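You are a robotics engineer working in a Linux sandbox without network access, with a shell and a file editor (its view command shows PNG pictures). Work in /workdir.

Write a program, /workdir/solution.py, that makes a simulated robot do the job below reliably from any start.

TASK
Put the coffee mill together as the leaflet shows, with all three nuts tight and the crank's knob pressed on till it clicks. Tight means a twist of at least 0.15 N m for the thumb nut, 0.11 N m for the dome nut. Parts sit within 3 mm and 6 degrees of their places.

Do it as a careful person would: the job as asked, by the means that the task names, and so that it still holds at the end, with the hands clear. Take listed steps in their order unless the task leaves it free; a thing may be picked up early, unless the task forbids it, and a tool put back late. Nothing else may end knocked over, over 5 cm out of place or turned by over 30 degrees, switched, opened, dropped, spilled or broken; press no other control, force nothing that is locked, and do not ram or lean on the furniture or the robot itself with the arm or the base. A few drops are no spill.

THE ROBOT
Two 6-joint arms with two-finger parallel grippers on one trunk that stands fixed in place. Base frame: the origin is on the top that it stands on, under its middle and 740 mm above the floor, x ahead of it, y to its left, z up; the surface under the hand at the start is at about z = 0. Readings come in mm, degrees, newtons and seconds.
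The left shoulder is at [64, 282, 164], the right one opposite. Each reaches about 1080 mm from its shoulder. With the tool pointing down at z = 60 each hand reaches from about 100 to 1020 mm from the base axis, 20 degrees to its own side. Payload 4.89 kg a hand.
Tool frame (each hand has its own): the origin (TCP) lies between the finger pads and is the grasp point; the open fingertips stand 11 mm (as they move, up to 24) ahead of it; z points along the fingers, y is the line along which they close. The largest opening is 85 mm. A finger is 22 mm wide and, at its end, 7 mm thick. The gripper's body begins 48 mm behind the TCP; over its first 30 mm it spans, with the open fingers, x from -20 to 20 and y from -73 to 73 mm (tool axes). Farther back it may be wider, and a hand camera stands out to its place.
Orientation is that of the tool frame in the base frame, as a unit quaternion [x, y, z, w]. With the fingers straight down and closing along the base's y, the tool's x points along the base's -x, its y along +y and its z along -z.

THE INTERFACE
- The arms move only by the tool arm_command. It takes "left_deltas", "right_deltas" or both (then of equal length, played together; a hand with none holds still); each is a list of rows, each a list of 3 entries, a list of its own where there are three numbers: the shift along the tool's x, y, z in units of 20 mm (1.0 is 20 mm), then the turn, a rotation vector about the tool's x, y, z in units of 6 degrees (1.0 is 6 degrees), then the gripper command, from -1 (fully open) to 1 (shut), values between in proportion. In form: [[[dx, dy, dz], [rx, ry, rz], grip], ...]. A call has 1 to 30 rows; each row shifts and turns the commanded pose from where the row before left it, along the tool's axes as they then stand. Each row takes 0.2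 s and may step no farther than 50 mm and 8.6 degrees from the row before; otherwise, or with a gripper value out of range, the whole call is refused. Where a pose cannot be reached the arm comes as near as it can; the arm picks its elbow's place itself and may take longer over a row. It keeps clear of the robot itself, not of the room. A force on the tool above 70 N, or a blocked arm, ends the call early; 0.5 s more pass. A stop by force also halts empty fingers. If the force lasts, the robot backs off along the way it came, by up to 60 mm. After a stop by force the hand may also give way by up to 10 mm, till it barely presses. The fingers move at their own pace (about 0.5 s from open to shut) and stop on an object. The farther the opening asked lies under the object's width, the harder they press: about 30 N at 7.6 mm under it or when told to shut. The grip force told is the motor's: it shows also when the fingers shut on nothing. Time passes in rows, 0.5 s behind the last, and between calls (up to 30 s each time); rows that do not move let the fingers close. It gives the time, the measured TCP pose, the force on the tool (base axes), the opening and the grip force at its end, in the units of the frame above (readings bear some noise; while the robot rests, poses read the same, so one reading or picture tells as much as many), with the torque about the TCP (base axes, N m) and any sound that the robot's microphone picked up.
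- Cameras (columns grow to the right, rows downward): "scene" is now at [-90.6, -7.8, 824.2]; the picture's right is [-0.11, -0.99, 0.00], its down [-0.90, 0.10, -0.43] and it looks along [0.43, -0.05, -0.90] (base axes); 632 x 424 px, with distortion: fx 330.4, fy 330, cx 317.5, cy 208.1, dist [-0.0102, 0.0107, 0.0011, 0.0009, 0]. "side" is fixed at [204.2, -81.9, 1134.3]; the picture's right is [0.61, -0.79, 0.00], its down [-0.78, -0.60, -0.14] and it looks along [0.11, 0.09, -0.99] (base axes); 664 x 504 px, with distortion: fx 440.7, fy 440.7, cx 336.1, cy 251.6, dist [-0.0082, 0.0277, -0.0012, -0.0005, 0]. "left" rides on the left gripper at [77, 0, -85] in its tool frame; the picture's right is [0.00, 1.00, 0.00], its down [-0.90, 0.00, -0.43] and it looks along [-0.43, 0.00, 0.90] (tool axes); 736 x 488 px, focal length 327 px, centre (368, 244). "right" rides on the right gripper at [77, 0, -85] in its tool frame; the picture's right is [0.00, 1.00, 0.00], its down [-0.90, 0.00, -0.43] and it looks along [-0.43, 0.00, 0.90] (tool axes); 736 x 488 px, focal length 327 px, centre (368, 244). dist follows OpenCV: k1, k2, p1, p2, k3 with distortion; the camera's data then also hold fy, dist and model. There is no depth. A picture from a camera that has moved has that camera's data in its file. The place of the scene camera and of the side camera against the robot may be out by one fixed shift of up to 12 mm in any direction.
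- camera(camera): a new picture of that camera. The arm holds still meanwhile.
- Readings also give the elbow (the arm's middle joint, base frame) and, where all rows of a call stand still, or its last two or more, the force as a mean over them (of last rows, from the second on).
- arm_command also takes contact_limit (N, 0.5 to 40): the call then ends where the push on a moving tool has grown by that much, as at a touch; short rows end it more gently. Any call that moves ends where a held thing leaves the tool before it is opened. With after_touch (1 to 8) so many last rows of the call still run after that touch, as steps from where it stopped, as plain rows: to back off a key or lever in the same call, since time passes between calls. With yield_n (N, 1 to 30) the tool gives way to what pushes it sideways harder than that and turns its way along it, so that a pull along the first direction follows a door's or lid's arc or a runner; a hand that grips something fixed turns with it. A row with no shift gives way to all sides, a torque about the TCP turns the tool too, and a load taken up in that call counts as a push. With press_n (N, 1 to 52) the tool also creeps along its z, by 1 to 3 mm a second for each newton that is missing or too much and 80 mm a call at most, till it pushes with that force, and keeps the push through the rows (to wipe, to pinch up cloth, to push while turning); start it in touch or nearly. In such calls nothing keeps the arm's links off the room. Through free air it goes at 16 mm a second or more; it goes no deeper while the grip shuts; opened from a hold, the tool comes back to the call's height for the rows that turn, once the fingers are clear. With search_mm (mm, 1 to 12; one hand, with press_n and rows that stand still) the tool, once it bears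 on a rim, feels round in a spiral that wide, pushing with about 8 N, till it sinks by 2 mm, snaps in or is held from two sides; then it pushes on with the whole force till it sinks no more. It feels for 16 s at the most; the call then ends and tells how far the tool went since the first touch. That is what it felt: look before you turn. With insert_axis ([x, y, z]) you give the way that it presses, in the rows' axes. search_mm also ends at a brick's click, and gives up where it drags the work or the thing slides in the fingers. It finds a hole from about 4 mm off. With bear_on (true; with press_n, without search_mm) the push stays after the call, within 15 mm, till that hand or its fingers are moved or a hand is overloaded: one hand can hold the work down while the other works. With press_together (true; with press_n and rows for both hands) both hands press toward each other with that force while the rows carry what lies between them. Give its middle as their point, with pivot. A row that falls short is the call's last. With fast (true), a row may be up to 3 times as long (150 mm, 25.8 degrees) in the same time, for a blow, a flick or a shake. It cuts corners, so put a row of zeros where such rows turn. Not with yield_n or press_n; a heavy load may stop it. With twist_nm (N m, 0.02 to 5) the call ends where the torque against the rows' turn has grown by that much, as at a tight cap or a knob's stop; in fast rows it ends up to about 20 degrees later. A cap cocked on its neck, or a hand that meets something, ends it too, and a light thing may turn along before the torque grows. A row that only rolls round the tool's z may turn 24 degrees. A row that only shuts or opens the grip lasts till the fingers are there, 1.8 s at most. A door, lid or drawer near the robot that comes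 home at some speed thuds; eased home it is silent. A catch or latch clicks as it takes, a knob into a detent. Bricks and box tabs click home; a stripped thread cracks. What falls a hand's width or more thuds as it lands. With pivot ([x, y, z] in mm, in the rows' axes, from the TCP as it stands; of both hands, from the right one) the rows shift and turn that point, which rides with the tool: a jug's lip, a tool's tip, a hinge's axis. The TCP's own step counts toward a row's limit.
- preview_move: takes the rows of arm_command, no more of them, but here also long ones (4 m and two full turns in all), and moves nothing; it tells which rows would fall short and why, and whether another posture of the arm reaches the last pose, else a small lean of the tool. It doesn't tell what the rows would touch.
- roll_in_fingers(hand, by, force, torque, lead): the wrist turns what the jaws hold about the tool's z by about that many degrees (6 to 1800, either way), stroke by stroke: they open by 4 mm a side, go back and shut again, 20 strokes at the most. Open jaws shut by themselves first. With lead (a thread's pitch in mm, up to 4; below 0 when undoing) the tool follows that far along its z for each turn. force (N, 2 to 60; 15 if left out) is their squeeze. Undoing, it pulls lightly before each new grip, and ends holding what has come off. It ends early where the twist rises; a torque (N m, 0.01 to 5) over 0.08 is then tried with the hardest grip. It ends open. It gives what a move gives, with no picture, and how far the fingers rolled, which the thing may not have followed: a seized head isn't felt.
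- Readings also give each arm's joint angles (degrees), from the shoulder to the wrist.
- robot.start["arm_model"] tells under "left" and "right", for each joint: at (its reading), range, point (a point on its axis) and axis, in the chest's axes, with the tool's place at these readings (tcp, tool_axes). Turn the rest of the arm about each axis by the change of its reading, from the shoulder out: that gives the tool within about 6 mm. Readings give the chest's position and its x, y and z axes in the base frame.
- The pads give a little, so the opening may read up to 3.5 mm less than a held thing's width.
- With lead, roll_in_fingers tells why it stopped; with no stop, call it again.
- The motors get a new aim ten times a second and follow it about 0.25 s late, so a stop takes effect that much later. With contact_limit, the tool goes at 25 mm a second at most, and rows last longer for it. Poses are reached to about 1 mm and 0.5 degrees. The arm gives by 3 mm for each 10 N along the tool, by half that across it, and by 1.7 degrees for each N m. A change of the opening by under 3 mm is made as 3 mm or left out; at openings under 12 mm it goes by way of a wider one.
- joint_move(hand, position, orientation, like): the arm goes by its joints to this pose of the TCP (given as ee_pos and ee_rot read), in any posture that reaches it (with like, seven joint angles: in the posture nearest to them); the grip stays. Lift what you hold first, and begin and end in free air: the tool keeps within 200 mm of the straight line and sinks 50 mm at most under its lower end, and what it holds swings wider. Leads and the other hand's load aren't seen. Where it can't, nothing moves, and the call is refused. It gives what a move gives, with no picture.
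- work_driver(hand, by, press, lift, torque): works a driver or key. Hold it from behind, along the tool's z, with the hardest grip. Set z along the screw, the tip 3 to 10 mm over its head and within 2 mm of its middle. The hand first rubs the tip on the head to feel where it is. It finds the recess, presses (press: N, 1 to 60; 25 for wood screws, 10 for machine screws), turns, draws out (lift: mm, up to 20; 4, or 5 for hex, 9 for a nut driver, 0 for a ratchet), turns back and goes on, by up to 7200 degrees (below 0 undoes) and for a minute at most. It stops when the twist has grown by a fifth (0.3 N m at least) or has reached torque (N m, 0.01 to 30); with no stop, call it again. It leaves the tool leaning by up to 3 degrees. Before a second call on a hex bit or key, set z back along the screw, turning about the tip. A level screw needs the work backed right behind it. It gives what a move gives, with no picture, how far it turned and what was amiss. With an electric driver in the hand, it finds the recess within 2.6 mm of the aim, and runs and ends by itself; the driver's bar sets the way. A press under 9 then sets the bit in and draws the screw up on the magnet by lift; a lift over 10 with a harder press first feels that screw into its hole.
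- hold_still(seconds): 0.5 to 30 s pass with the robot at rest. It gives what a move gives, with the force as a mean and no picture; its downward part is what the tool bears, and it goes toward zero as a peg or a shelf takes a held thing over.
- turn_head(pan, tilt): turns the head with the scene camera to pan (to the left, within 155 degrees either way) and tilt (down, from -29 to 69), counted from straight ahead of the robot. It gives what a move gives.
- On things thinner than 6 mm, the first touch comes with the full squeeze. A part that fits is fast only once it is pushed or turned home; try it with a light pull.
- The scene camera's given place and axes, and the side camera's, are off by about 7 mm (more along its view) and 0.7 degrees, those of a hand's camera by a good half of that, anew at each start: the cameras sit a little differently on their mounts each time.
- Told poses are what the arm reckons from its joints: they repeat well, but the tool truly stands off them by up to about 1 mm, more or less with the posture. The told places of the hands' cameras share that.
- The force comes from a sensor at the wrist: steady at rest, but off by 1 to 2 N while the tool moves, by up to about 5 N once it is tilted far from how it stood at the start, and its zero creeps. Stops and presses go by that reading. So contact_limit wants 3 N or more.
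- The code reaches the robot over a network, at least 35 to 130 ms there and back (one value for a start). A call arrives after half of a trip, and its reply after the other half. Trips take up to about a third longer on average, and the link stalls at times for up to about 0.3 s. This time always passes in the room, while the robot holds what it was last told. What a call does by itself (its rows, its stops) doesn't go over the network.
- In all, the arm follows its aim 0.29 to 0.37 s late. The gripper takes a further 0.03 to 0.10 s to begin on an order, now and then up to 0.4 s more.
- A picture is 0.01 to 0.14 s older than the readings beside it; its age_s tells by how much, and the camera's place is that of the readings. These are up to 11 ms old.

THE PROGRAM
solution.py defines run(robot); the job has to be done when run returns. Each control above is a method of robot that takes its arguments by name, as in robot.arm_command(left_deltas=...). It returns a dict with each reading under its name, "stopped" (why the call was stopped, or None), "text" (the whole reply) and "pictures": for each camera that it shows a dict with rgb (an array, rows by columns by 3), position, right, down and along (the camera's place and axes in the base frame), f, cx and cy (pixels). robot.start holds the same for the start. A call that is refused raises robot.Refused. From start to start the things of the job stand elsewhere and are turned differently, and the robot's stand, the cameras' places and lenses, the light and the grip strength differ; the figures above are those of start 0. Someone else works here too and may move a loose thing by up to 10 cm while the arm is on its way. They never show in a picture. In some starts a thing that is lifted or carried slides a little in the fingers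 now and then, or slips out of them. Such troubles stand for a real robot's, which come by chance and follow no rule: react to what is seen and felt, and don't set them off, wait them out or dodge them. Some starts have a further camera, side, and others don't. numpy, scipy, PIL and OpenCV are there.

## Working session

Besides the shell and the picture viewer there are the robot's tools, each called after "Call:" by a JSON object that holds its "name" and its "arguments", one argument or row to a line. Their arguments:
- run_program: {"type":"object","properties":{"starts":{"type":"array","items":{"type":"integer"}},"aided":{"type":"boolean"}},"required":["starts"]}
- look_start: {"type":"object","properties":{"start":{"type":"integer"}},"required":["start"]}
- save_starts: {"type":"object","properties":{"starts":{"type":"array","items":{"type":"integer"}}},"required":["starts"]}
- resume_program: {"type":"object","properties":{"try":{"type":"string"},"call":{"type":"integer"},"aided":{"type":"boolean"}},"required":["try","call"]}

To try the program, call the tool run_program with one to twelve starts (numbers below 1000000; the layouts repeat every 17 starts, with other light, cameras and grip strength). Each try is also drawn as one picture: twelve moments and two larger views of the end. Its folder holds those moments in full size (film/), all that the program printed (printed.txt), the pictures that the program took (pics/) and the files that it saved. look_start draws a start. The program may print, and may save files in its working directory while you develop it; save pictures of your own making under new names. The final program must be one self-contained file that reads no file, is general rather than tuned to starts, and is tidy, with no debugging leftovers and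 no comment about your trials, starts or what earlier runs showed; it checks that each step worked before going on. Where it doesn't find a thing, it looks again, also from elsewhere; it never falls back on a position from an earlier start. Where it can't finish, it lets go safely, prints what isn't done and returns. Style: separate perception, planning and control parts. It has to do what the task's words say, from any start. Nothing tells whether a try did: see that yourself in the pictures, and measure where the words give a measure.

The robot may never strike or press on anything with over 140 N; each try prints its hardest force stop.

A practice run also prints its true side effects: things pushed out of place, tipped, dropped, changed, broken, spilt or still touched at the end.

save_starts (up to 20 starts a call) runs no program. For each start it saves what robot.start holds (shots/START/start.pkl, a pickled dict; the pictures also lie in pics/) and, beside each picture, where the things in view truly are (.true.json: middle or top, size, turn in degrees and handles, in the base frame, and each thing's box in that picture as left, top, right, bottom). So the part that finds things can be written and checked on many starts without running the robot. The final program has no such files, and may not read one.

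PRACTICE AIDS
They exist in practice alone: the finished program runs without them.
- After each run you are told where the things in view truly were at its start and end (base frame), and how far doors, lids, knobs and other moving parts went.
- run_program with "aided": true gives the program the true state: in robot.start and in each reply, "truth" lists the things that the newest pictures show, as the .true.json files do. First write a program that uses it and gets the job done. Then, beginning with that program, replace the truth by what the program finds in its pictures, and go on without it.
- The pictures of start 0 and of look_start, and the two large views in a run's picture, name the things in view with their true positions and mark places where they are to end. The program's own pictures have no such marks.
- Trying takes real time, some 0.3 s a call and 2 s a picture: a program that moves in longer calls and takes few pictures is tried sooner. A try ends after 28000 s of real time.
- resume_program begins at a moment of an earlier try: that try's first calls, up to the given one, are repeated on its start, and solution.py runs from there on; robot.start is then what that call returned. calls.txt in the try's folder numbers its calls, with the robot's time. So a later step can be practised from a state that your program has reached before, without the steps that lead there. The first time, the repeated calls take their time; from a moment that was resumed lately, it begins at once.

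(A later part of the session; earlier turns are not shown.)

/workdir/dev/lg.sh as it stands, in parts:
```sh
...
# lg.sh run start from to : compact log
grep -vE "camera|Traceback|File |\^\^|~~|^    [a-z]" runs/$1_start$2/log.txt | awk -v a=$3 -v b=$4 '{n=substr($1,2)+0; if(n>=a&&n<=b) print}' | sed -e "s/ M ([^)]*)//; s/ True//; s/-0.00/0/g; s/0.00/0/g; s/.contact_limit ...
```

Call:
{"name": "run_program", "arguments": {
  "starts": [1,4,9,12],
  "aided": true
}}

```text
start 1: the program ran to its end; ended at 859 s after 334 calls; force stops 0; side effects: none; picture: runs/013_start1/film.png
truly, at the start (base frame, mm): coffee mill case middle [333.0, -72.0, 74.0], turned -97.0 degrees; grounds drawer middle [374.0, 89.0, 23.0], turned 87.0 degrees; burr shaft middle [329.0, -273.0, 58.0], turned 61.0 degrees; ring burr middle [150.0, 50.0, 10.0], turned 44.0 degrees; copper hopper middle [524.0, -351.0, 20.0], turned -133.0 degrees; mill bridge middle [252.0, 116.0, 5.0], turned -85.0 degrees; nylon bush middle [451.0, -12.0, 5.0], turned 54.0 degrees; setting wheel middle [208.0, -305.0, 4.0], turned -131.0 degrees; mill crank middle [125.0, 178.0, 13.0], turned -52.0 degrees; thumb nut middle [439.0, 193.0, 7.0], turned 86.0 degrees; thumb nut middle [304.0, 254.0, 7.0], turned -147.0 degrees; dome nut middle [219.0, -198.0, 10.0], turned -88.0 degrees; crank knob middle [322.0, -354.0, 15.0], turned -60.0 degrees; mill leaflet middle [623.0, -26.0, 133.0], turned -88.0 degrees
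truly, at the end (base frame, mm): coffee mill case middle [335.0, -71.0, 74.0], turned -98.0 degrees; grounds drawer middle [316.0, -68.0, 37.0], turned -98.0 degrees; burr shaft middle [335.0, -71.0, 121.0], turned -3.0 degrees; ring burr middle [335.0, -70.0, 90.0], turned -31.0 degrees; copper hopper middle [335.0, -71.0, 107.0], turned -48.0 degrees; mill bridge middle [335.0, -71.0, 134.0], turned -97.0 degrees; nylon bush middle [335.0, -71.0, 143.0], turned 38.0 degrees; setting wheel middle [336.0, -71.0, 152.0], turned 161.0 degrees; mill crank middle [377.0, -77.0, 170.0], turned -8.0 degrees; thumb nut middle [327.0, -125.0, 146.0], turned 163.0 degrees; thumb nut middle [342.0, -16.0, 146.0], turned -49.0 degrees; dome nut middle [336.0, -71.0, 180.0], turned 146.0 degrees; crank knob middle [421.0, -82.0, 186.0], turned -55.0 degrees; mill leaflet middle [623.0, -26.0, 133.0], turned -88.0 degrees; spacer sleeve middle [445.0, 485.0, 22.0], turned 90.0 degrees; espresso coffee pod middle [345.0, 433.0, 22.0], turned -64.0 degrees
nut1 the thumb nut is no longer in its place
nut1 the thumb nut slipped out of the fingers
turn the left arm stopped on its way: it fell short
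ok 858.4

start 4: the program ran to its end; ended at 138 s after 68 calls; force stops 0; side effects: mill burr is still touched; picture: runs/013_start4/film.png
truly, at the start (base frame, mm): coffee mill case middle [238.0, -101.0, 74.0], turned 112.0 degrees; grounds drawer middle [219.0, 95.0, 23.0], turned 47.0 degrees; burr shaft middle [179.0, -291.0, 58.0], turned 180.0 degrees; ring burr middle [492.0, -488.0, 10.0], turned 178.0 degrees; copper hopper middle [420.0, -223.0, 20.0], turned -83.0 degrees; mill bridge middle [480.0, -42.0, 5.0], turned 82.0 degrees; nylon bush middle [429.0, 200.0, 5.0], turned 142.0 degrees; setting wheel middle [388.0, -415.0, 4.0], turned 124.0 degrees; mill crank middle [409.0, 257.0, 13.0], turned 8.0 degrees; thumb nut middle [206.0, 284.0, 7.0], turned 17.0 degrees; thumb nut middle [485.0, 119.0, 7.0], turned 73.0 degrees; dome nut middle [394.0, -23.0, 10.0], turned 7.0 degrees; crank knob middle [346.0, -494.0, 15.0], turned 37.0 degrees; mill leaflet middle [627.0, -124.0, 133.0], turned -90.0 degrees
truly, at the end (base frame, mm): coffee mill case middle [237.0, -102.0, 74.0], turned 112.0 degrees; grounds drawer middle [255.0, -94.0, 37.0], turned 112.0 degrees; burr shaft middle [237.0, -101.0, 120.0], turned 157.0 degrees; ring burr middle [492.0, -488.0, 10.0], turned 178.0 degrees; copper hopper middle [420.0, -223.0, 20.0], turned -83.0 degrees; mill bridge middle [480.0, -42.0, 5.0], turned 82.0 degrees; nylon bush middle [429.0, 200.0, 5.0], turned 142.0 degrees; setting wheel middle [388.0, -415.0, 4.0], turned 124.0 degrees; mill crank middle [409.0, 257.0, 13.0], turned 8.0 degrees; thumb nut middle [206.0, 284.0, 7.0], turned 17.0 degrees; thumb nut middle [485.0, 119.0, 7.0], turned 73.0 degrees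; dome nut middle [330.0, 51.0, 10.0], turned 14.0 degrees; crank knob middle [346.0, -494.0, 15.0], turned 37.0 degrees; tap leaflet middle [434.0, -820.0, 133.0], turned -90.0 degrees; spacer sleeve middle [445.0, 435.0, 22.0], turned 90.0 degrees; espresso coffee pod middle [345.0, 465.0, 22.0], turned -81.0 degrees
ring the right arm has no clear way to [233. -92. 220.]
StepFailed('the right arm has no clear way to [ 341. -325.   55.]')

start 9: the program ran to its end; ended at 257 s after 118 calls; force stops 1, the hardest at 77 N; side effects: mill bridge is still touched; mill nut is still touched; picture: runs/013_start9/film.png
truly, at the start (base frame, mm): coffee mill case middle [326.0, -39.0, 74.0], turned 90.0 degrees; grounds drawer middle [322.0, 106.0, 23.0], turned -85.0 degrees; burr shaft middle [205.0, 22.0, 58.0], turned 46.0 degrees; ring burr middle [288.0, -220.0, 10.0], turned 172.0 degrees; copper hopper middle [415.0, -206.0, 20.0], turned 145.0 degrees; mill bridge middle [498.0, 339.0, 5.0], turned -4.0 degrees; nylon bush middle [188.0, 108.0, 5.0], turned 59.0 degrees; setting wheel middle [186.0, -327.0, 4.0], turned -143.0 degrees; mill crank middle [448.0, 1.0, 13.0], turned 117.0 degrees; thumb nut middle [400.0, 269.0, 7.0], turned -143.0 degrees; thumb nut middle [390.0, 207.0, 7.0], turned -119.0 degrees; dome nut middle [145.0, -258.0, 10.0], turned -165.0 degrees; crank knob middle [383.0, -411.0, 15.0], turned -89.0 degrees; mill leaflet middle [611.0, 2.0, 133.0], turned -93.0 degrees
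truly, at the end (base frame, mm): coffee mill case middle [344.0, -147.0, 74.0], turned -105.0 degrees; grounds drawer middle [326.0, -141.0, 37.0], turned -104.0 degrees; burr shaft middle [345.0, -147.0, 120.0], turned 90.0 degrees; ring burr middle [345.0, -147.0, 90.0], turned -120.0 degrees; copper hopper middle [345.0, -147.0, 107.0], turned -124.0 degrees; mill bridge middle [345.0, -148.0, 135.0], turned 76.0 degrees; nylon bush middle [188.0, 108.0, 5.0], turned 59.0 degrees; setting wheel middle [186.0, -327.0, 4.0], turned -143.0 degrees; mill crank middle [448.0, 1.0, 13.0], turned 117.0 degrees; thumb nut middle [400.0, 269.0, 7.0], turned -143.0 degrees; thumb nut middle [331.0, -200.0, 152.0], turned -97.0 degrees; dome nut middle [145.0, -258.0, 10.0], turned -165.0 degrees; crank knob middle [383.0, -411.0, 15.0], turned -89.0 degrees; mill leaflet middle [611.0, 2.0, 133.0], turned -93.0 degrees; tap leaflet middle [434.0, -770.0, 133.0], turned -90.0 degrees
nut0 the thumb nut has slid in the fingers
StepFailed('the left arm stopped on its way: stopped in row 10 (left hand): the force on the tool passed its limit at 77 N (the readings are from after the stop); the commanded pose is now the measured one')

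start 12: the program ran to its end; ended at 245 s after 125 calls; force stops 0; side effects: none; picture: runs/013_start12/film.png
truly, at the start (base frame, mm): coffee mill case middle [418.0, -52.0, 74.0], turned 101.0 degrees; grounds drawer middle [328.0, 241.0, 23.0], turned 176.0 degrees; burr shaft middle [201.0, -10.0, 58.0], turned 26.0 degrees; ring burr middle [165.0, -122.0, 10.0], turned -107.0 degrees; copper hopper middle [559.0, -248.0, 20.0], turned -6.0 degrees; mill bridge middle [394.0, 86.0, 5.0], turned 15.0 degrees; nylon bush middle [436.0, 190.0, 5.0], turned 75.0 degrees; setting wheel middle [263.0, -181.0, 4.0], turned -99.0 degrees; mill crank middle [273.0, 430.0, 13.0], turned 64.0 degrees; thumb nut middle [542.0, 338.0, 7.0], turned -26.0 degrees; thumb nut middle [197.0, 170.0, 7.0], turned -170.0 degrees; dome nut middle [305.0, -101.0, 10.0], turned 87.0 degrees; crank knob middle [363.0, -209.0, 15.0], turned 4.0 degrees; mill leaflet middle [630.0, 56.0, 133.0], turned -90.0 degrees
truly, at the end (base frame, mm): coffee mill case middle [300.0, 6.0, 74.0], turned 177.0 degrees; grounds drawer middle [302.0, 25.0, 37.0], turned 177.0 degrees; burr shaft middle [300.0, 6.0, 120.0], turned 27.0 degrees; ring burr middle [299.0, 6.0, 90.0], turned -123.0 degrees; copper hopper middle [298.0, 6.0, 107.0], turned -36.0 degrees; mill bridge middle [299.0, 5.0, 135.0], turned -3.0 degrees; nylon bush middle [436.0, 190.0, 5.0], turned 75.0 degrees; setting wheel middle [263.0, -181.0, 4.0], turned -99.0 degrees; mill crank middle [273.0, 430.0, 13.0], turned 64.0 degrees; thumb nut middle [542.0, 338.0, 7.0], turned -26.0 degrees; thumb nut middle [245.0, 9.0, 151.0], turned 36.0 degrees; dome nut middle [305.0, -101.0,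 10.0], turned 87.0 degrees; crank knob middle [364.0, -212.0, 15.0], turned -38.0 degrees; tap leaflet middle [434.0, -670.0, 133.0], turned -90.0 degrees; mill leaflet middle [630.0, 56.0, 133.0], turned -90.0 degrees
drawer the right arm stopped on its way: it fell short
nut0 the thumb nut has slid in the fingers
Lost('the thumb nut slipped out of the fingers')
```

```bash
cd /workdir
grep -n "CHECKPOINT\|TROUBLE" runs/013_start1/log.txt | cut -d: -f2- | tr '\n' ' '; echo; a=$(grep "CHECKPOINT bridge" runs/013_start1/log.txt | sed 's/\[\([0-9]*\).*/\1/'); b=$(grep "CHECKPOINT nut0" runs/013_start1/log.txt | sed 's/\[\([0-9]*\).*/\1/'); grep -v camera runs/013_start1/log.txt | awk -v a=$a -v b=$b '{n=substr($1,2)+0; if(n>a&&n<=b) print}' | sed -e "s/arm_ //; s/-0.00/0/g; s/0.00/0/g; s/stopped in row/ROW/; s/the force on the tool changed by as much.*/touch/" | cut -c1-210
```

```text
[16 41s] CHECKPOINT cal [25 62s] CHECKPOINT case [43 100s] CHECKPOINT drawer [55 120s] CHECKPOINT shaft [68 142s] CHECKPOINT ring [82 167s] CHECKPOINT hopper [97 206s] CHECKPOINT bridge [130 317s] CHECKPOINT nut0 [132 321s] TROUBLE the thumb nut is no longer in its place [140 335s] TROUBLE the thumb nut slipped out of the fingers [175 446s] CHECKPOINT nut1 [186 464s] CHECKPOINT bush [206 500s] CHECKPOINT wheel [236 578s] CHECKPOINT crank [287 779s] CHECKPOINT dome [289 787s] TROUBLE the left arm stopped on its way: it fell short [297 800s] CHECKPOINT turn [332 855s] CHECKPOINT knob [332 855s] CHECKPOINT turn2 
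[98 210s] r 16  pos (438.6 192.5 66.5) F (-0.1 0.5 0.1) M (-0.07 -0.02 0) gap 41.5 | 
[99 210s]     spot thumb nut True change (0.02 0.86 -0.03 0 0 0) at (439.0 193.9 -0.0) sup 0.86/1.00
[100 213s] r 10 {'contact_limit': 8.0} pos (438.6 193.9 26.9) F (-0.3 0.2 0.6) M (-0.04 -0.04 0.02) gap 41.5 | 
[101 214s] r 1  pos (438.6 193.9 26.9) F (-0.3 -0.1 0.7) M (-0.01 -0.05 0.02) gap 23.9 | 
[102 214s]     gauge_gripped thumb nut None change (0.69 -0.02 0 0 0 0) at (439.1 193.3 0.6) sup 0.77/0.75
[103 219s] r 18  pos (329.4 -125.3 194.8) F (0.3 0.1 -0.4) M (-0.01 0.05 0.02) gap 23.9 | 
[104 219s]     gauge_carried thumb nut False change (0.05 0.07 0.10 0 0 0) at (329.3 -125.7 168.5) sup 0.75/0.75 0.77/0.75
[104 219s]     spot case True change (0.50 0.05 -0.04 0 0 -0.44) at (335.7 -70.7 0.5) sup 0.70/0.68
[105 222s] r 9  pos (329.5 -125.2 195.0) F (0.5 -0.1 -0.1) M (0.02 0.07 -0.01) gap 23.9 | 
[106 222s]     gauge_carried thumb nut False change (0.06 -0.02 0.12 0 0.02 0) at (330.6 -125.3 168.4) sup 0.72/0.75 0.75/0.75
[106 222s]     spot case True change (-0.32 -0.56 0.42 0 0 0.33) at (335.4 -71.2 0.9) sup 0.68/0.83
[107 224s] r 3 {'contact_limit': 4.0} pos (327.9 -125.8 182.3) F (0.2 0.3 -0.1) M (-0.04 0.01 0.03) gap 23.9 | 
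[108 224s]     gauge_carried thumb nut False change (-0.06 0.02 0.03 0 0.02 0) at (328.8 -126.0 155.4) sup 0.66/0.75 0.68/0.75
[108 224s]     spot case True change (0.09 0.13 -0.26 0 0 -0.02) at (335.5 -71.1 0.6) sup 0.67/0.81
[109 226s] r 5 {'contact_limit': 4.0} pos (327.8 -125.8 171.9) F (-0.2 0.2 1.4) M (-0.07 0 0.01) gap 23.9 | ROW 5 (right hand): touch
[109 226s]     STANDOFF thumb nut 5.1
[110 233s] r 30 {'press_n': 4, 'insert_axis': '(0 0 1.00)'} pos (329.0 -126.3 171.0) F (-0.8 0.0 2.9) M (-0.15 0.06 0.02) gap 23.9 | 
[111 236s] r 10 {'press_n': 4, 'insert_axis': '(0 0 1.00)'} pos (328.2 -126.4 170.9) F (-0.6 0.2 2.7) M (-0.08 0.04 0.03) gap 23.9 | 
[112 237s] r 2  pos (328.2 -126.4 170.9) F (0.5 0.9 -3.0) M (-0.10 0 0) gap 23.9 | 
[113 238s] r 2  pos (328.2 -126.4 170.9) F (-0.6 0.1 2.3) M (-0.10 0.04 0.01) gap 23.9 | 
[114 242s] r 16  pos (328.5 -125.3 169.3) F (0.6 0.2 0.1) M (-0.05 0.09 0) gap 33.5 | 
[115 249s] r 16 {'twist_nm': 0.06} pos (328.5 -125.7 168.3) F (0.2 0.2 0.2) M (-0.05 -0.05 0.03) gap 23.9 | 
[116 253s] r 16  pos (328.8 -125.4 168.2) F (0.6 0.2 0.5) M (-0.03 0.10 -0.01) gap 33.5 | 
[117 259s] r 16 {'twist_nm': 0.06} pos (328.8 -125.3 167.4) F (0.1 0.3 0.0) M (-0.07 -0.08 0.02) gap 23.6 | 
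[118 263s] r 16  pos (329.0 -125.1 167.5) F (0.0 0.7 0.0) M (-0.10 -0.01 0) gap 33.2 | 
[119 269s] r 16 {'twist_nm': 0.06} pos (329.0 -125.2 166.5) F (0.7 0.0 0.1) M (-0.05 -0.07 0.02) gap 23.6 | 
[120 273s] r 16  pos (329.0 -125.3 166.3) F (-0.2 0.3 0.1) M (-0.06 -0.04 -0.01) gap 33.2 | 
[121 280s] r 16 {'twist_nm': 0.06} pos (329.2 -125.5 165.3) F (0.8 -0.1 0.0) M (-0.06 -0.01 0.01) gap 22.0 | 
[122 284s] r 16  pos (328.8 -125.5 165.3) F (0.2 0.6 0.2) M (-0.10 0.03 -0.01) gap 34.1 | 
[123 290s] r 16 {'twist_nm': 0.06} pos (328.9 -125.5 164.4) F (-0.3 -0.1 0.1) M (0.12 -0.12 0.02) gap 22.0 | 
[124 294s] r 16  pos (329.0 -125.3 164.7) F (0.3 0.6 -0.7) M (-0.09 0.04 0) gap 34.1 | 
[125 299s] r 16 {'twist_nm': 0.06} pos (328.7 -125.7 163.9) F (-0.3 -0.6 -0.3) M (0.10 0 -0.07) gap 22.0 | ROW 16 (right hand): the torque grew by the amount asked; the commanded pose is now the measured one
[126 302s] r 11  pos (328.8 -126.2 166.7) F (-0.1 0.3 -0.3) M (-0.05 -0.03 0) gap 34.1 | 
[127 314s] roll r 0 {'by': 1800, 'force': 15, 'torque': 0.22, 'lead': 1.0} pos (328.2 -126.1 167.0) F (-0.1 0.0 -0.2) M (0 -0.02 -0.02) gap 35.6 | fingers rolled: 8.0 / strokes: 2 / stopped: the twist at the wr
[128 315s] r 1  pos (328.2 -126.1 167.0) F (0.0 -0.1 -0.5) M (0 -0.01 -0.03) gap 41.5 | 
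[129 317s] r 3  pos (327.8 -126.3 226.9) F (0.2 0.7 -0.3) M (-0.11 0.03 -0.03) gap 41.5 | 
[130 317s]     spot case True change (0.30 0.42 -0.44 0 0 -0.32) at (335.8 -70.7 0.2) sup 0.71/0.99
[130 317s]     LEAVE thumb nut sup 0.71/0.99 0.88/0.99 crank -52.0
[130 317s] CHECKPOINT nut0
[130 317s] TAKE thumb nut right cost 1.3 lean 0.0 touch 11.0 yaw 138>83 from (304 254 0) to (343 -16 139) cpu 20
```

```bash
cd /workdir && ls && wc -l src/*.py dev/*.py
```

```text
build.sh
dev
pics
runs
shots
solution.py
src
start0
tools_mont.py
v
   102 src/00_head.py
   160 src/10_solids.py
    49 src/15_gripper.py
   169 src/20_parts.py
   251 src/30_vision.py
   334 src/40_planning.py
    89 src/50_arm.py
   249 src/60_hands.py
   368 src/70_job.py
    12 dev/common.py
    51 dev/ctl0.py
    30 dev/ev.py
     9 dev/evc.py
    21 dev/exp1.py
    23 dev/exp2.py
    31 dev/exp3.py
    37 dev/exp4.py
    40 dev/exp5.py
    52 dev/fake.py
    31 dev/fit_caps.py
    13 dev/fit_caps2.py
    12 dev/g_truth.py
    87 dev/hooks.py
    46 dev/kin0.py
    20 dev/layouts.py
    12 dev/m_case.py
    42 dev/m_f.py
    37 dev/m_parts.py
     8 dev/m_rise.py
    28 dev/m_shaft.py
    91 dev/meas.py
     7 dev/sub.py
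    10 dev/test_kin.py
  2521 total
```

```bash
cd /workdir && cat src/00_head.py src/10_solids.py src/15_gripper.py src/20_parts.py
```

```text
"""Assembles the coffee mill, step by step as its leaflet shows.

The file has four parts: geometry (poses and solid models), perception (finding
and measuring things in pictures), planning (reach, clearance, choice of grasps)
and control (arm commands and the assembly steps).  Lengths are in mm, angles in
degrees, forces in N; poses are 4 x 4 matrices in the robot's base frame.
"""
import copy
import functools
import itertools
import typing

import cv2
import numpy as np
from scipy import ndimage
from scipy.optimize import least_squares
from scipy.spatial.transform import Rotation

HANDS = ("left", "right")


class StepFailed(Exception):
    """A step did not work out; the message says what was seen or felt."""


# =============================================================================
# Geometry
# =============================================================================

def shift(x=0.0, y=0.0, z=0.0):
    pose = np.eye(4)
    pose[:3, 3] = x, y, z
    return pose


def turn(axis, degrees):
    c, s = np.cos(np.radians(degrees)), np.sin(np.radians(degrees))
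    i, j = {"x": (1, 2), "y": (2, 0), "z": (0, 1)}[axis]
    pose = np.eye(4)
    pose[i, i], pose[i, j], pose[j, i], pose[j, j] = c, -s, s, c
    return pose


def twist(values):
    """Pose from a shift (3 values) and a rotation vector in degrees (3 values)."""
    pose = shift(*values[:3])
    pose[:3, :3] = cv2.Rodrigues(np.radians(np.asarray(values[3:], float)))[0]
    return pose


def untwist(pose):
    return np.r_[pose[:3, 3], Rotation.from_matrix(pose[:3, :3]).as_rotvec(degrees=True)]


def inverse(pose):
    back = np.eye(4)
    back[:3, :3] = pose[:3, :3].T
    back[:3, 3] = -pose[:3, :3].T @ pose[:3, 3]
    return back


def apply(pose, points):
    return np.asarray(points, float) @ pose[:3, :3].T + pose[:3, 3]


def flat_pose(x, y, yaw=0.0, z=0.0):
    return shift(x, y, z) @ turn("z", yaw)


def yaw_of(pose):
    return np.degrees(np.arctan2(pose[1, 0], pose[0, 0]))


def wrap(degrees, period=360.0):
    return (degrees + period / 2) % period - period / 2


def unit(vector):
    return vector / np.maximum(np.linalg.norm(vector, axis=-1, keepdims=True), 1e-9)


def tool_pose(point, yaw=0.0, lean=0.0):
    """Fingers down at `point`; the camera faces along `yaw`, and `lean` tips the fingers that way."""
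    return shift(*point) @ turn("z", yaw) @ turn("y", 180.0 - lean)


def tool_yaw(pose):
    return np.degrees(np.arctan2(-pose[0, 1], pose[1, 1]))


def raised(pose, height):
    return shift(z=height) @ pose


def between(start, end, step=40.0, swing=8.0):
    """Poses along the straight way from `start` (left out) to `end`."""
    travel = end[:3, 3] - start[:3, 3]
    spin = untwist(inverse(start) @ end)[3:]
    count = int(max(1, np.ceil(np.linalg.norm(travel) / step), np.ceil(np.linalg.norm(spin) / swing)))
    return [shift(*(travel * k / count)) @ start @ twist(np.r_[0, 0, 0, spin * k / count])
            for k in range(1, count + 1)]


class Block:
    """A box between two corners."""

    def __init__(self, low, high):
        self.low, self.high = np.array(low, float), np.array(high, float)

    def distance(self, points):
        gaps = np.maximum(self.low - points, points - self.high)
        return np.linalg.norm(np.maximum(gaps, 0), axis=-1) + np.minimum(gaps.max(axis=-1), 0)

    def crossing(self, points, eye):
        """How far from each point its line of sight to `eye` enters the box and leaves it."""
        with np.errstate(divide="ignore", invalid="ignore"):
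            bounds = np.array([self.low - points, self.high - points]) / unit(eye - points)
        leave = np.minimum(bounds.max(axis=0).min(axis=1), np.linalg.norm(eye - points, axis=1))
        return np.maximum(bounds.min(axis=0).max(axis=1), 0), leave

    def hides(self, points, eye):
        enter, leave = self.crossing(points, eye)
        return leave > enter

    def skin(self, step):
        """Points all over the faces."""
        axes = [np.linspace(a, b, 2 + int((b - a) / step)) for a, b in zip(self.low, self.high)]
        points = np.stack(np.meshgrid(*axes), -1).reshape(-1, 3)
        return points[self.distance(points) > -1e-6]

    def creases(self, spacing):
        for axis in range(3):
            length = self.high[axis] - self.low[axis]
            count = max(1, int(length / spacing))
            others = [k for k in range(3) if k != axis]
            for corner in itertools.product(*[(self.low[k], self.high[k]) for k in others]):
                points = np.empty((count, 3))
                points[:, others] = corner
                points[:, axis] = self.low[axis] + (np.arange(count) + 0.5) * length / count
                yield points, np.tile(np.eye(3)[axis], (count, 1))

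    def flanks(self, eye, spacing):
        return []


class Turned:
    """A body of revolution about its own z axis, from (height, radius) pairs, bottom first."""

    def __init__(self, profile, x=0.0, y=0.0, pose=None, smooth=()):
        self.z, self.r = np.array(profile, float).T
        self.pose = shift(x, y) if pose is None else pose
        self.back = inverse(self.pose)
        self.smooth = smooth
        self.slope = np.arctan2(-np.diff(self.r), np.diff(self.z))
        corners = apply(self.pose, list(itertools.product(*[(-self.r.max(), self.r.max())] * 2, self.z[[0, -1]])))
        self.low, self.high = corners.min(axis=0), corners.max(axis=0)

    def distance(self, points):
        local = apply(self.back, points)
        z, r = local[..., 2], np.hypot(local[..., 0], local[..., 1])
        nearest = np.full(z.shape, np.inf)
        heights, radii = np.r_[self.z[0], self.z, self.z[-1]], np.r_[0, self.r, 0]
        for z0, r0, dz, dr in zip(heights, radii, np.diff(heights), np.diff(radii)):
            along = np.clip(((z - z0) * dz + (r - r0) * dr) / max(dz * dz + dr * dr, 1e-9), 0, 1)
            nearest = np.minimum(nearest, np.hypot(z - z0 - along * dz, r - r0 - along * dr))
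        return np.where(r < np.interp(z, self.z, self.r, left=-1, right=-1), -nearest, nearest)

    def placed(self, z, r, angle, rise, spread, spin):
        c, s = np.cos(angle), np.sin(angle)
        points = np.stack(np.broadcast_arrays(r * c, r * s, z), -1)
        tangents = np.stack(np.broadcast_arrays(spread * c - spin * s, spread * s + spin * c, rise + 0 * z), -1)
        return apply(self.pose, points), unit(tangents) @ self.pose[:3, :3].T

    def creases(self, spacing):
        for k, (z, r) in enumerate(zip(self.z, self.r)):
            if k not in self.smooth and r > 0:
                angles = np.linspace(0, 2 * np.pi, max(10, int(2 * np.pi * r / spacing)), endpoint=False)
                yield self.placed(z, r, angles, 0.0, 0.0, 1.0)

    def flanks(self, eye, spacing):
        """The outline that the curved faces have as seen from `eye`."""
        eye = apply(self.back, eye)
        reach, bearing = max(np.hypot(eye[0], eye[1]), 1e-6), np.arctan2(eye[1], eye[0])

        def grazing(z, r, slope):
            return (r - (eye[2] - z) * np.tan(slope)) / reach

        for k, slope in enumerate(self.slope):
            dz, dr = self.z[k + 1] - self.z[k], self.r[k + 1] - self.r[k]
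            cosine = grazing(self.z[k], self.r[k], slope) if dz > 0.01 else 2.0
            if abs(cosine) < 1:
                count = max(1, int(np.hypot(dz, dr) / spacing))
                share = (np.arange(count) + 0.5) / count
                for angle in (bearing - np.arccos(cosine), bearing + np.arccos(cosine)):
                    yield self.placed(self.z[k] + share * dz, self.r[k] + share * dr, angle, dz, dr, 0.0)
        for k in self.smooth:
            angles = np.linspace(0, 2 * np.pi, max(10, int(2 * np.pi * self.r[k] / spacing)), endpoint=False)
            below, above = (np.cos(angles - bearing) > grazing(self.z[k], self.r[k], s) for s in self.slope[k - 1:k + 1])
            yield self.placed(self.z[k], self.r[k], angles[below != above], 0.0, 0.0, 1.0)


class Solid:
    """Bodies, less cuts, plus inserts; gives distances to it and the edges that a camera sees of it."""

    def __init__(self, bodies, cuts=(), inserts=(), spacing=2.5):
        self.bodies, self.cuts, self.inserts, self.spacing = list(bodies), list(cuts), list(inserts), spacing
        self.low = np.min([b.low for b in self.bodies + self.inserts], axis=0)
        self.high = np.max([b.high for b in self.bodies + self.inserts], axis=0)
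        self.box = Block(self.low, self.high)
        self.middle, self.radius = (self.low + self.high) / 2, np.linalg.norm(self.high - self.low) / 2
        self.creases = self.on_surface(
            [c for b in self.bodies + self.cuts + self.inserts for c in b.creases(spacing)])

    def distance(self, points):
        result = np.min([b.distance(points) for b in self.bodies], axis=0)
        for cut in self.cuts:
            result = np.maximum(result, -cut.distance(points))
        for insert in self.inserts:
            result = np.minimum(result, insert.distance(points))
        return result

    def on_surface(self, samples):
        points, tangents = (np.vstack([s[k] for s in samples] + [np.zeros((0, 3))]) for k in (0, 1))
        keep = np.abs(self.distance(points)) < 0.02
        return points[keep], tangents[keep]

    def voxels(self):
        """Cell size and, for each cell of the bounding box, whether it lies in the material."""
        cell = max(0.4, self.radius / 130)
        axes = [np.arange(a + cell / 2, b, cell, dtype=np.float32) for a, b in zip(self.low, self.high)]
        filled = [self.distance(np.stack(np.meshgrid([x], *axes[1:], indexing="ij"), -1))[0] < -0.9 * cell
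                  for x in axes[0]]
        return cell, np.pad(filled, 1)

    def skin(self):
        """Points all over the surface, a little over a millimetre apart."""
        cell, filled = self.voxels
        outer = ndimage.binary_dilation(filled)
        points = self.low + cell * (np.argwhere(outer & ~filled) - 0.5)
        return points[np.unique(np.round(points / 1.1), axis=0, return_index=True)[1]]

    def hides(self, points, eye):
        """Which of the points lie behind this solid, as seen from `eye`."""
        rays = unit(eye - points)
        enter, leave = self.box.crossing(points, eye)
        hidden = leave > enter
        if hidden.any():
            cell, filled = self.voxels
            way = enter[hidden, None] + (leave - enter)[hidden, None] * np.linspace(0, 1, 60) ** 1.5
            index = ((points[hidden, None] + way[..., None] * rays[hidden, None] - self.low) / cell + 1).astype(int)
            hidden[hidden] = filled[tuple(np.clip(index, 0, np.array(filled.shape) - 1).T)].any(axis=0)
        return hidden

    def edges(self, eye):
        """Points on the edges that are seen from `eye`, and the edges' directions there."""
        flanks = self.on_surface([f for b in self.bodies + self.inserts for f in b.flanks(eye, self.spacing)])
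        points, tangents = (np.vstack(pair) for pair in zip(self.creases, flanks))
        seen = ~self.hides(points, eye)
        return points[seen], tangents[seen]


class Gripper:
    """Shape of a hand in its tool frame, for an opening `gap`."""
    OPEN = 85.2
    CAMERA = np.array([[0.0, -0.9026, -0.4305, 77.0], [1.0, 0.0, 0.0, 0.0],
                       [0.0, -0.4305, 0.9026, -85.0], [0.0, 0.0, 0.0, 1.0]])

    @staticmethod
    def tip(gap):
        """How far the fingertips stand ahead of the TCP."""
        return 11.0 + 0.95 * (np.sqrt(57.15 ** 2 - (gap / 2 - 5.0) ** 2) - 43.04)

    @classmethod
    def fingers(cls, gap):
        """Boxes round the two pads, then round their links and the palm."""
        tip, face = cls.tip(gap), gap / 2
        spans = [(11, face, face + 7.5, tip - 37.5, tip), (8, face + 7, face + 12, tip - 20, tip - 6),
                 (8, face + 7, face + 17, tip - 40, tip - 20), (14, face + 3, face + 31, tip - 55, tip - 38),
                 (20, max(face, 10), max(face + 31, 46), tip - 68, tip - 48),
                 (20, 10, max(face + 31, 64), -95, tip - 66)]
        return [Block((-x, min(s * a, s * b), z0), (x, max(s * a, s * b), z1))
                for x, a, b, z0, z1 in spans for s in (-1, 1)] + [Block((-20, -32, -80), (20, 32, -48))]

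    @classmethod
    @functools.cache
    def skin(cls, gap):
        """Points all over the hand, with its housing and camera."""
        housing = [Block((-38, -22, -140), (38, 22, -76)), Block((-26, -36, -140), (26, 36, -76)),
                   Block((-56, -18, -124), (-33, 18, -80)), Block((58, -18, -120), (100, 18, -77))]
        fingers = cls.fingers(gap)
        return np.vstack([b.skin(4) for b in fingers[:4]] + [b.skin(8) for b in fingers[4:]]
                         + [b.skin(12) for b in housing]).astype(np.float32)


class Pads:
    """The crisp edges of the finger pads, from which a hand camera learns how it sits on its mount."""
    LINES = np.array([[(-11, 0.11, -36), (-11, 0.10, -7)], [(-6, -0.22, 0), (6, -0.22, 0)],
                      [(9.84, 0.7, -1.16), (9.84, 5.5, -1.16)], [(11, 6.72, -36), (11, 6.72, -7)],
                      [(11, 1.62, -36), (11, 1.62, -7)], [(11, 1.8, -36.8), (11, 6.0, -36.8)]])

    def __init__(self, gap):
        runs = [np.linspace(a, b, max(4, int(np.linalg.norm(b - a)))) for a, b in self.LINES]
        points = np.vstack(runs) + [0, gap / 2, Gripper.tip(gap)]
        tangents = np.vstack([unit(np.gradient(run, axis=0)) for run in runs])
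        self.samples = np.vstack([points, points * [1, -1, 1]]), np.vstack([tangents, tangents * [1, -1, 1]])

    def edges(self, eye):
        return self.samples



# =============================================================================
# The mill's parts
# =============================================================================

class Pinch:
    """A place where the pads can take a part.

    They close across `width` there and touch along a band that rises by `height` from `point`.
    `spin` turns the closing line about the part's axis, `slant` tips it.
    """

    def __init__(self, point, width, height, spin=0.0, slant=0.0, slack=18.0, cost=0.0):
        self.frame = tool_pose(point, spin) @ turn("x", slant)
        self.width, self.height, self.opening, self.cost = width, height, min(width + slack, 85.0), cost

    def turned(self):
        """The same pinch with the hand the other way round."""
        other = copy.copy(self)
        other.frame = self.frame @ turn("z", 180)
        return other


class Grasp:
    """A pinch taken with the tool leaning; the fingertips' middle lies `aside` and `ahead` of the band's foot."""

    def __init__(self, pinch, lean=0.0, aside=0.0, ahead=0.0):
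        self.width, self.opening, self.lean = pinch.width, pinch.opening, lean
        self.tool = pinch.frame @ turn("y", -lean) @ shift(aside, 0, ahead - Gripper.tip(pinch.width))
        band = apply(inverse(self.tool) @ pinch.frame, np.linspace([0, 0, 0], [0, 0, -pinch.height], 30))
        held = (np.abs(band[:, 0]) < 9) & (band[:, 2] < Gripper.tip(pinch.width) + 0.01)
        self.touch = pinch.height * held.mean()
        self.middle = band[held].mean(axis=0) if held.any() else None
        self.cost = pinch.cost + abs(lean) / 30 + abs(aside) / 20 + 8 / (self.touch + 0.01) + abs(ahead) / 50
        self.corners = apply(self.tool, [(x, 0, Gripper.tip(pinch.width)) for x in (-11, 11)])

    def suits(self, pose):
        """Whether the tool points down, and the fingertips keep off the table, with the part in this pose."""
        return pose[2, :3] @ self.tool[:3, 2] < -0.5 and apply(pose, self.corners)[:, 2].min() > 1.0


class Kind:
    """A sort of part: its shape, how it can lie on the table and where it can be taken.

    `period` is the turn about its axis after which it looks the same, 0 if it is round.
    `rests` are its poses on the table other than upright, as (height of its origin, tilt).
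    """

    def __init__(self, name, solid, period, pinches, rests=()):
        self.name, self.solid, self.period, self.pinches = name, solid, period, pinches
        self.rests = [np.eye(4)] + [shift(z=height) @ turn("y", tilt) for height, tilt in rests]
        self.spins = [turn("z", angle) for angle in np.arange(0, 360, period or 15)]

    def spins_in(self, pose):
        """The turns about its axis that leave it as it lies, with the pinches level."""
        return self.spins if abs(pose[2, 2]) > 0.95 else self.spins[::12]

    def rests_toward(self, pose):
        """The rests between upright and the one it has in `pose`, upright first."""
        steps = int(np.argmin([abs(rest[2, 2] - pose[2, 2]) for rest in self.rests]))
        return self.rests[:steps + 1] + self.rests[:1] * (steps == 0)

    def grasps(self):
        """All grasps that hold it well enough to move it about, best first."""
        pinches = self.pinches + [pinch.turned() for pinch in self.pinches if self.period]
        leans = [0, 12, -12, 24, -24, 34, -34, 45, -45, 56, -56] + [90, -90, 135, -135, 180] * (len(self.rests) > 1)
        grasps = set()
        for pinch, lean in itertools.product(pinches, leans):
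            choice = [Grasp(pinch, lean, aside, ahead) for aside in ((0, -5, 5, -8, 8) if lean else (0,))
                      for ahead in ((13, 9, 4, 0, -2, -4, -6) if lean else (0,))]
            choice = sorted((grasp for grasp in choice if grasp.touch > 3), key=lambda grasp: grasp.cost)
            clear = functools.cache(
                lambda g: self.solid.distance(apply(g.tool, Gripper.skin(round(g.opening)))).min() >= 0)
            for rests in itertools.combinations_with_replacement(self.rests, 2):
                fitting = (g for g in choice if all(any(g.suits(r @ s) for s in self.spins[::12]) for r in rests))
                grasps.update(itertools.islice(filter(clear, fitting), 2))
        return sorted(grasps, key=lambda grasp: (grasp.cost, *grasp.tool.ravel()))


def bored(profile, bore, spacing=1.0, smooth=()):
    """A turned part with a straight bore right through it."""
    return Solid([Turned(profile, smooth=smooth)], [Turned([(0, bore), (profile[-1][0], bore)])], spacing=spacing)


CASE = Kind("case", Solid(
    [Block((-66, -66, 75.5), (66, 66, 86.5)), Block((-65.2, -65.2, 0), (65.2, 65.2, 15)),
     Block((-58, -58, 15), (58, 58, 75.5))]
    + [Turned([(86.5, 5.5), (130, 5.5), (130, 3), (147, 3), (148, 2)], x, smooth=(3,)) for x in (-55, 55)],
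    [Turned([(40, 20), (79.5, 20), (79.5, 27.7), (86.5, 27.7)]), Block((-48, -58, 15), (48, 50, 56))],
    [Turned([(61, 12), (63, 12), (63, 2.9), (68, 2.9), (70, 1)])]),
    360, [Pinch((0, side * 41.3, 72.5), 49.3, 14, slack=16) for side in (-1, 1)])

DRAWER = Kind("drawer", Solid(
    [Block((-51.4, -45, 0), (51.4, -40, 44.5)), Block((-46.7, -40, 0), (46.7, 64.3, 39)),
     Turned([(0, 3.5), (10.8, 3.5), (10.8, 8.7), (20, 8.7)], pose=shift(0, -45, 23.5) @ turn("x", 90))],
    [Block((-42, -36.2, 4), (42, 55, 39))]),
    360, [Pinch((side * 44.35, y, 16), 4.7, 23, 90, slack=20) for y in (-12, 15, 36) for side in (-1, 1)])

SHAFT = Kind("burr shaft", Solid(
    [Turned([(0, 17.1), (1, 17.1), (27.6, 8.1), (27.6, 6), (96, 6)]),
     Turned([(96, 3), (115, 3), (116.5, 2)], smooth=(1,))], spacing=1.5),
    0, [Pinch((0, 0, 72), 12, 24, slack=22), Pinch((0, 0, 36), 12, 24, slack=22)], [(17.1, 97.0)])

SQUARE = Solid([Block((-3.8, -3.8, 96), (3.8, 3.8, 106.5))], spacing=0.6)

RING = Kind("ring burr", Solid(
    [Turned([(0, 27.1), (19.5, 27.1)])], [Turned([(0, 12), (6, 12), (19.5, 22.1)])], spacing=1.5),
    0, [Pinch((0, 0, 3), 54.2, 16.5)], [(27.1, 90), (19.5, 180)])

HOPPER = Kind("hopper", Solid(
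    [Turned([(0, 28.6), (8, 28.6), (22.6, 41.6), (39.5, 46.6)], smooth=(2,))],
    [Turned([(0, 26), (8, 26), (22.6, 39), (39.5, 44.1)], smooth=(2,))], spacing=2),
    0, [Pinch((0, side * 40.4, 25), 3.9, 15, slant=side * 16.5) for side in (1, -1)])

BRIDGE = Kind("bridge", Solid(
    [Block((-66.7, -11.8, 0), (66.7, 11.8, 9))],
    [Turned([(0, radius), (9, radius)], x) for x, radius in ((0, 6.5), (-55, 3.8), (55, 3.8))], spacing=1.5),
    180, [Pinch((x, 0, 1.5), 23.6, 7.5) for x in (0, 25, -25)])

THUMB_NUT = Kind("thumb nut", bored([(0, 7), (3, 7), (3, 11.6), (14, 11.6)], 3.3),
                 0, [Pinch((0, 0, 3), 23.4, 11)], [(11.6, 90), (14, 180)])

BUSH = Kind("bush", bored([(0, 12), (9, 12)], 6.4), 0, [Pinch((0, 0, 1.5), 24, 7.5)], [(12, 90)])

WHEEL = Kind("setting wheel", bored([(0, 20.6), (8, 20.6)], 6.4, 1.5), 0, [Pinch((0, 0, 1.5), 41, 6.5)], [(20.6, 90)])

CRANK = Kind("crank", Solid(
    [Turned([(0, 12), (12, 12)]), Block((0, -6.4, 1.2), (85, 6.4, 8.5)),
     Turned([(0, 10), (10, 10), (10, 4), (24.5, 4), (26, 2.5)], 85, smooth=(3,))],
    [Block((-4.15, -4.15, 0), (4.15, 4.15, 12))], spacing=1.2),
    360, [Pinch((x, 0, 1.5), 12.8, 7, slack=20) for x in (27, 42, 58)]
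    + [Pinch((85, 0, 11.5), 8, 13, spin, cost=2) for spin in (0, 45, 90, 135)])

DOME_NUT = Kind("dome nut", Solid(
    [Turned([(0, 12.9), (8.3, 12.9), (14, 11.4), (19.6, 6), (20, 3)], smooth=(1, 2, 3))], spacing=1),
    0, [Pinch((0, 0, 1.5), 25.8, 8)], [(12.9, 90)])

KNOB = Kind("knob", Solid(
    [Turned([(0, 11.4), (17.2, 11.4), (22.8, 15.5), (31.6, 15.8), (38.2, 13), (42, 9.7)], smooth=(2, 3, 4))],
    [Turned([(0, 5.3), (18, 5.3)])], spacing=1.2),
    0, [Pinch((0, 0, 18), 31.6, 15)], [(11.2, 79.5), (42, 180)])

KINDS = [CASE, DRAWER, HOPPER, RING, BRIDGE, CRANK, WHEEL, KNOB, BUSH, THUMB_NUT, THUMB_NUT, SHAFT, DOME_NUT]


class Thing:
    """One part and where it is: its pose is `local` in the frame of its `holder` (a hand, the case or none)."""

    def __init__(self, kind, pose):
        self.kind, self.holder, self.local = kind, None, pose

    @property
    def pose(self):
        return self.local if self.holder is None else self.holder.pose @ self.local

    def hand_to(self, holder, pose=None):
        pose = self.pose if pose is None else pose
        self.holder, self.local = holder, pose if holder is None else inverse(holder.pose) @ pose

    @property
    def footing(self):
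        """The level frame on the table under it."""
        return flat_pose(*self.pose[:2, 3], tool_yaw(self.pose))

    @property
    def upright(self):
        return self.pose[2, 2] > 0.95
```

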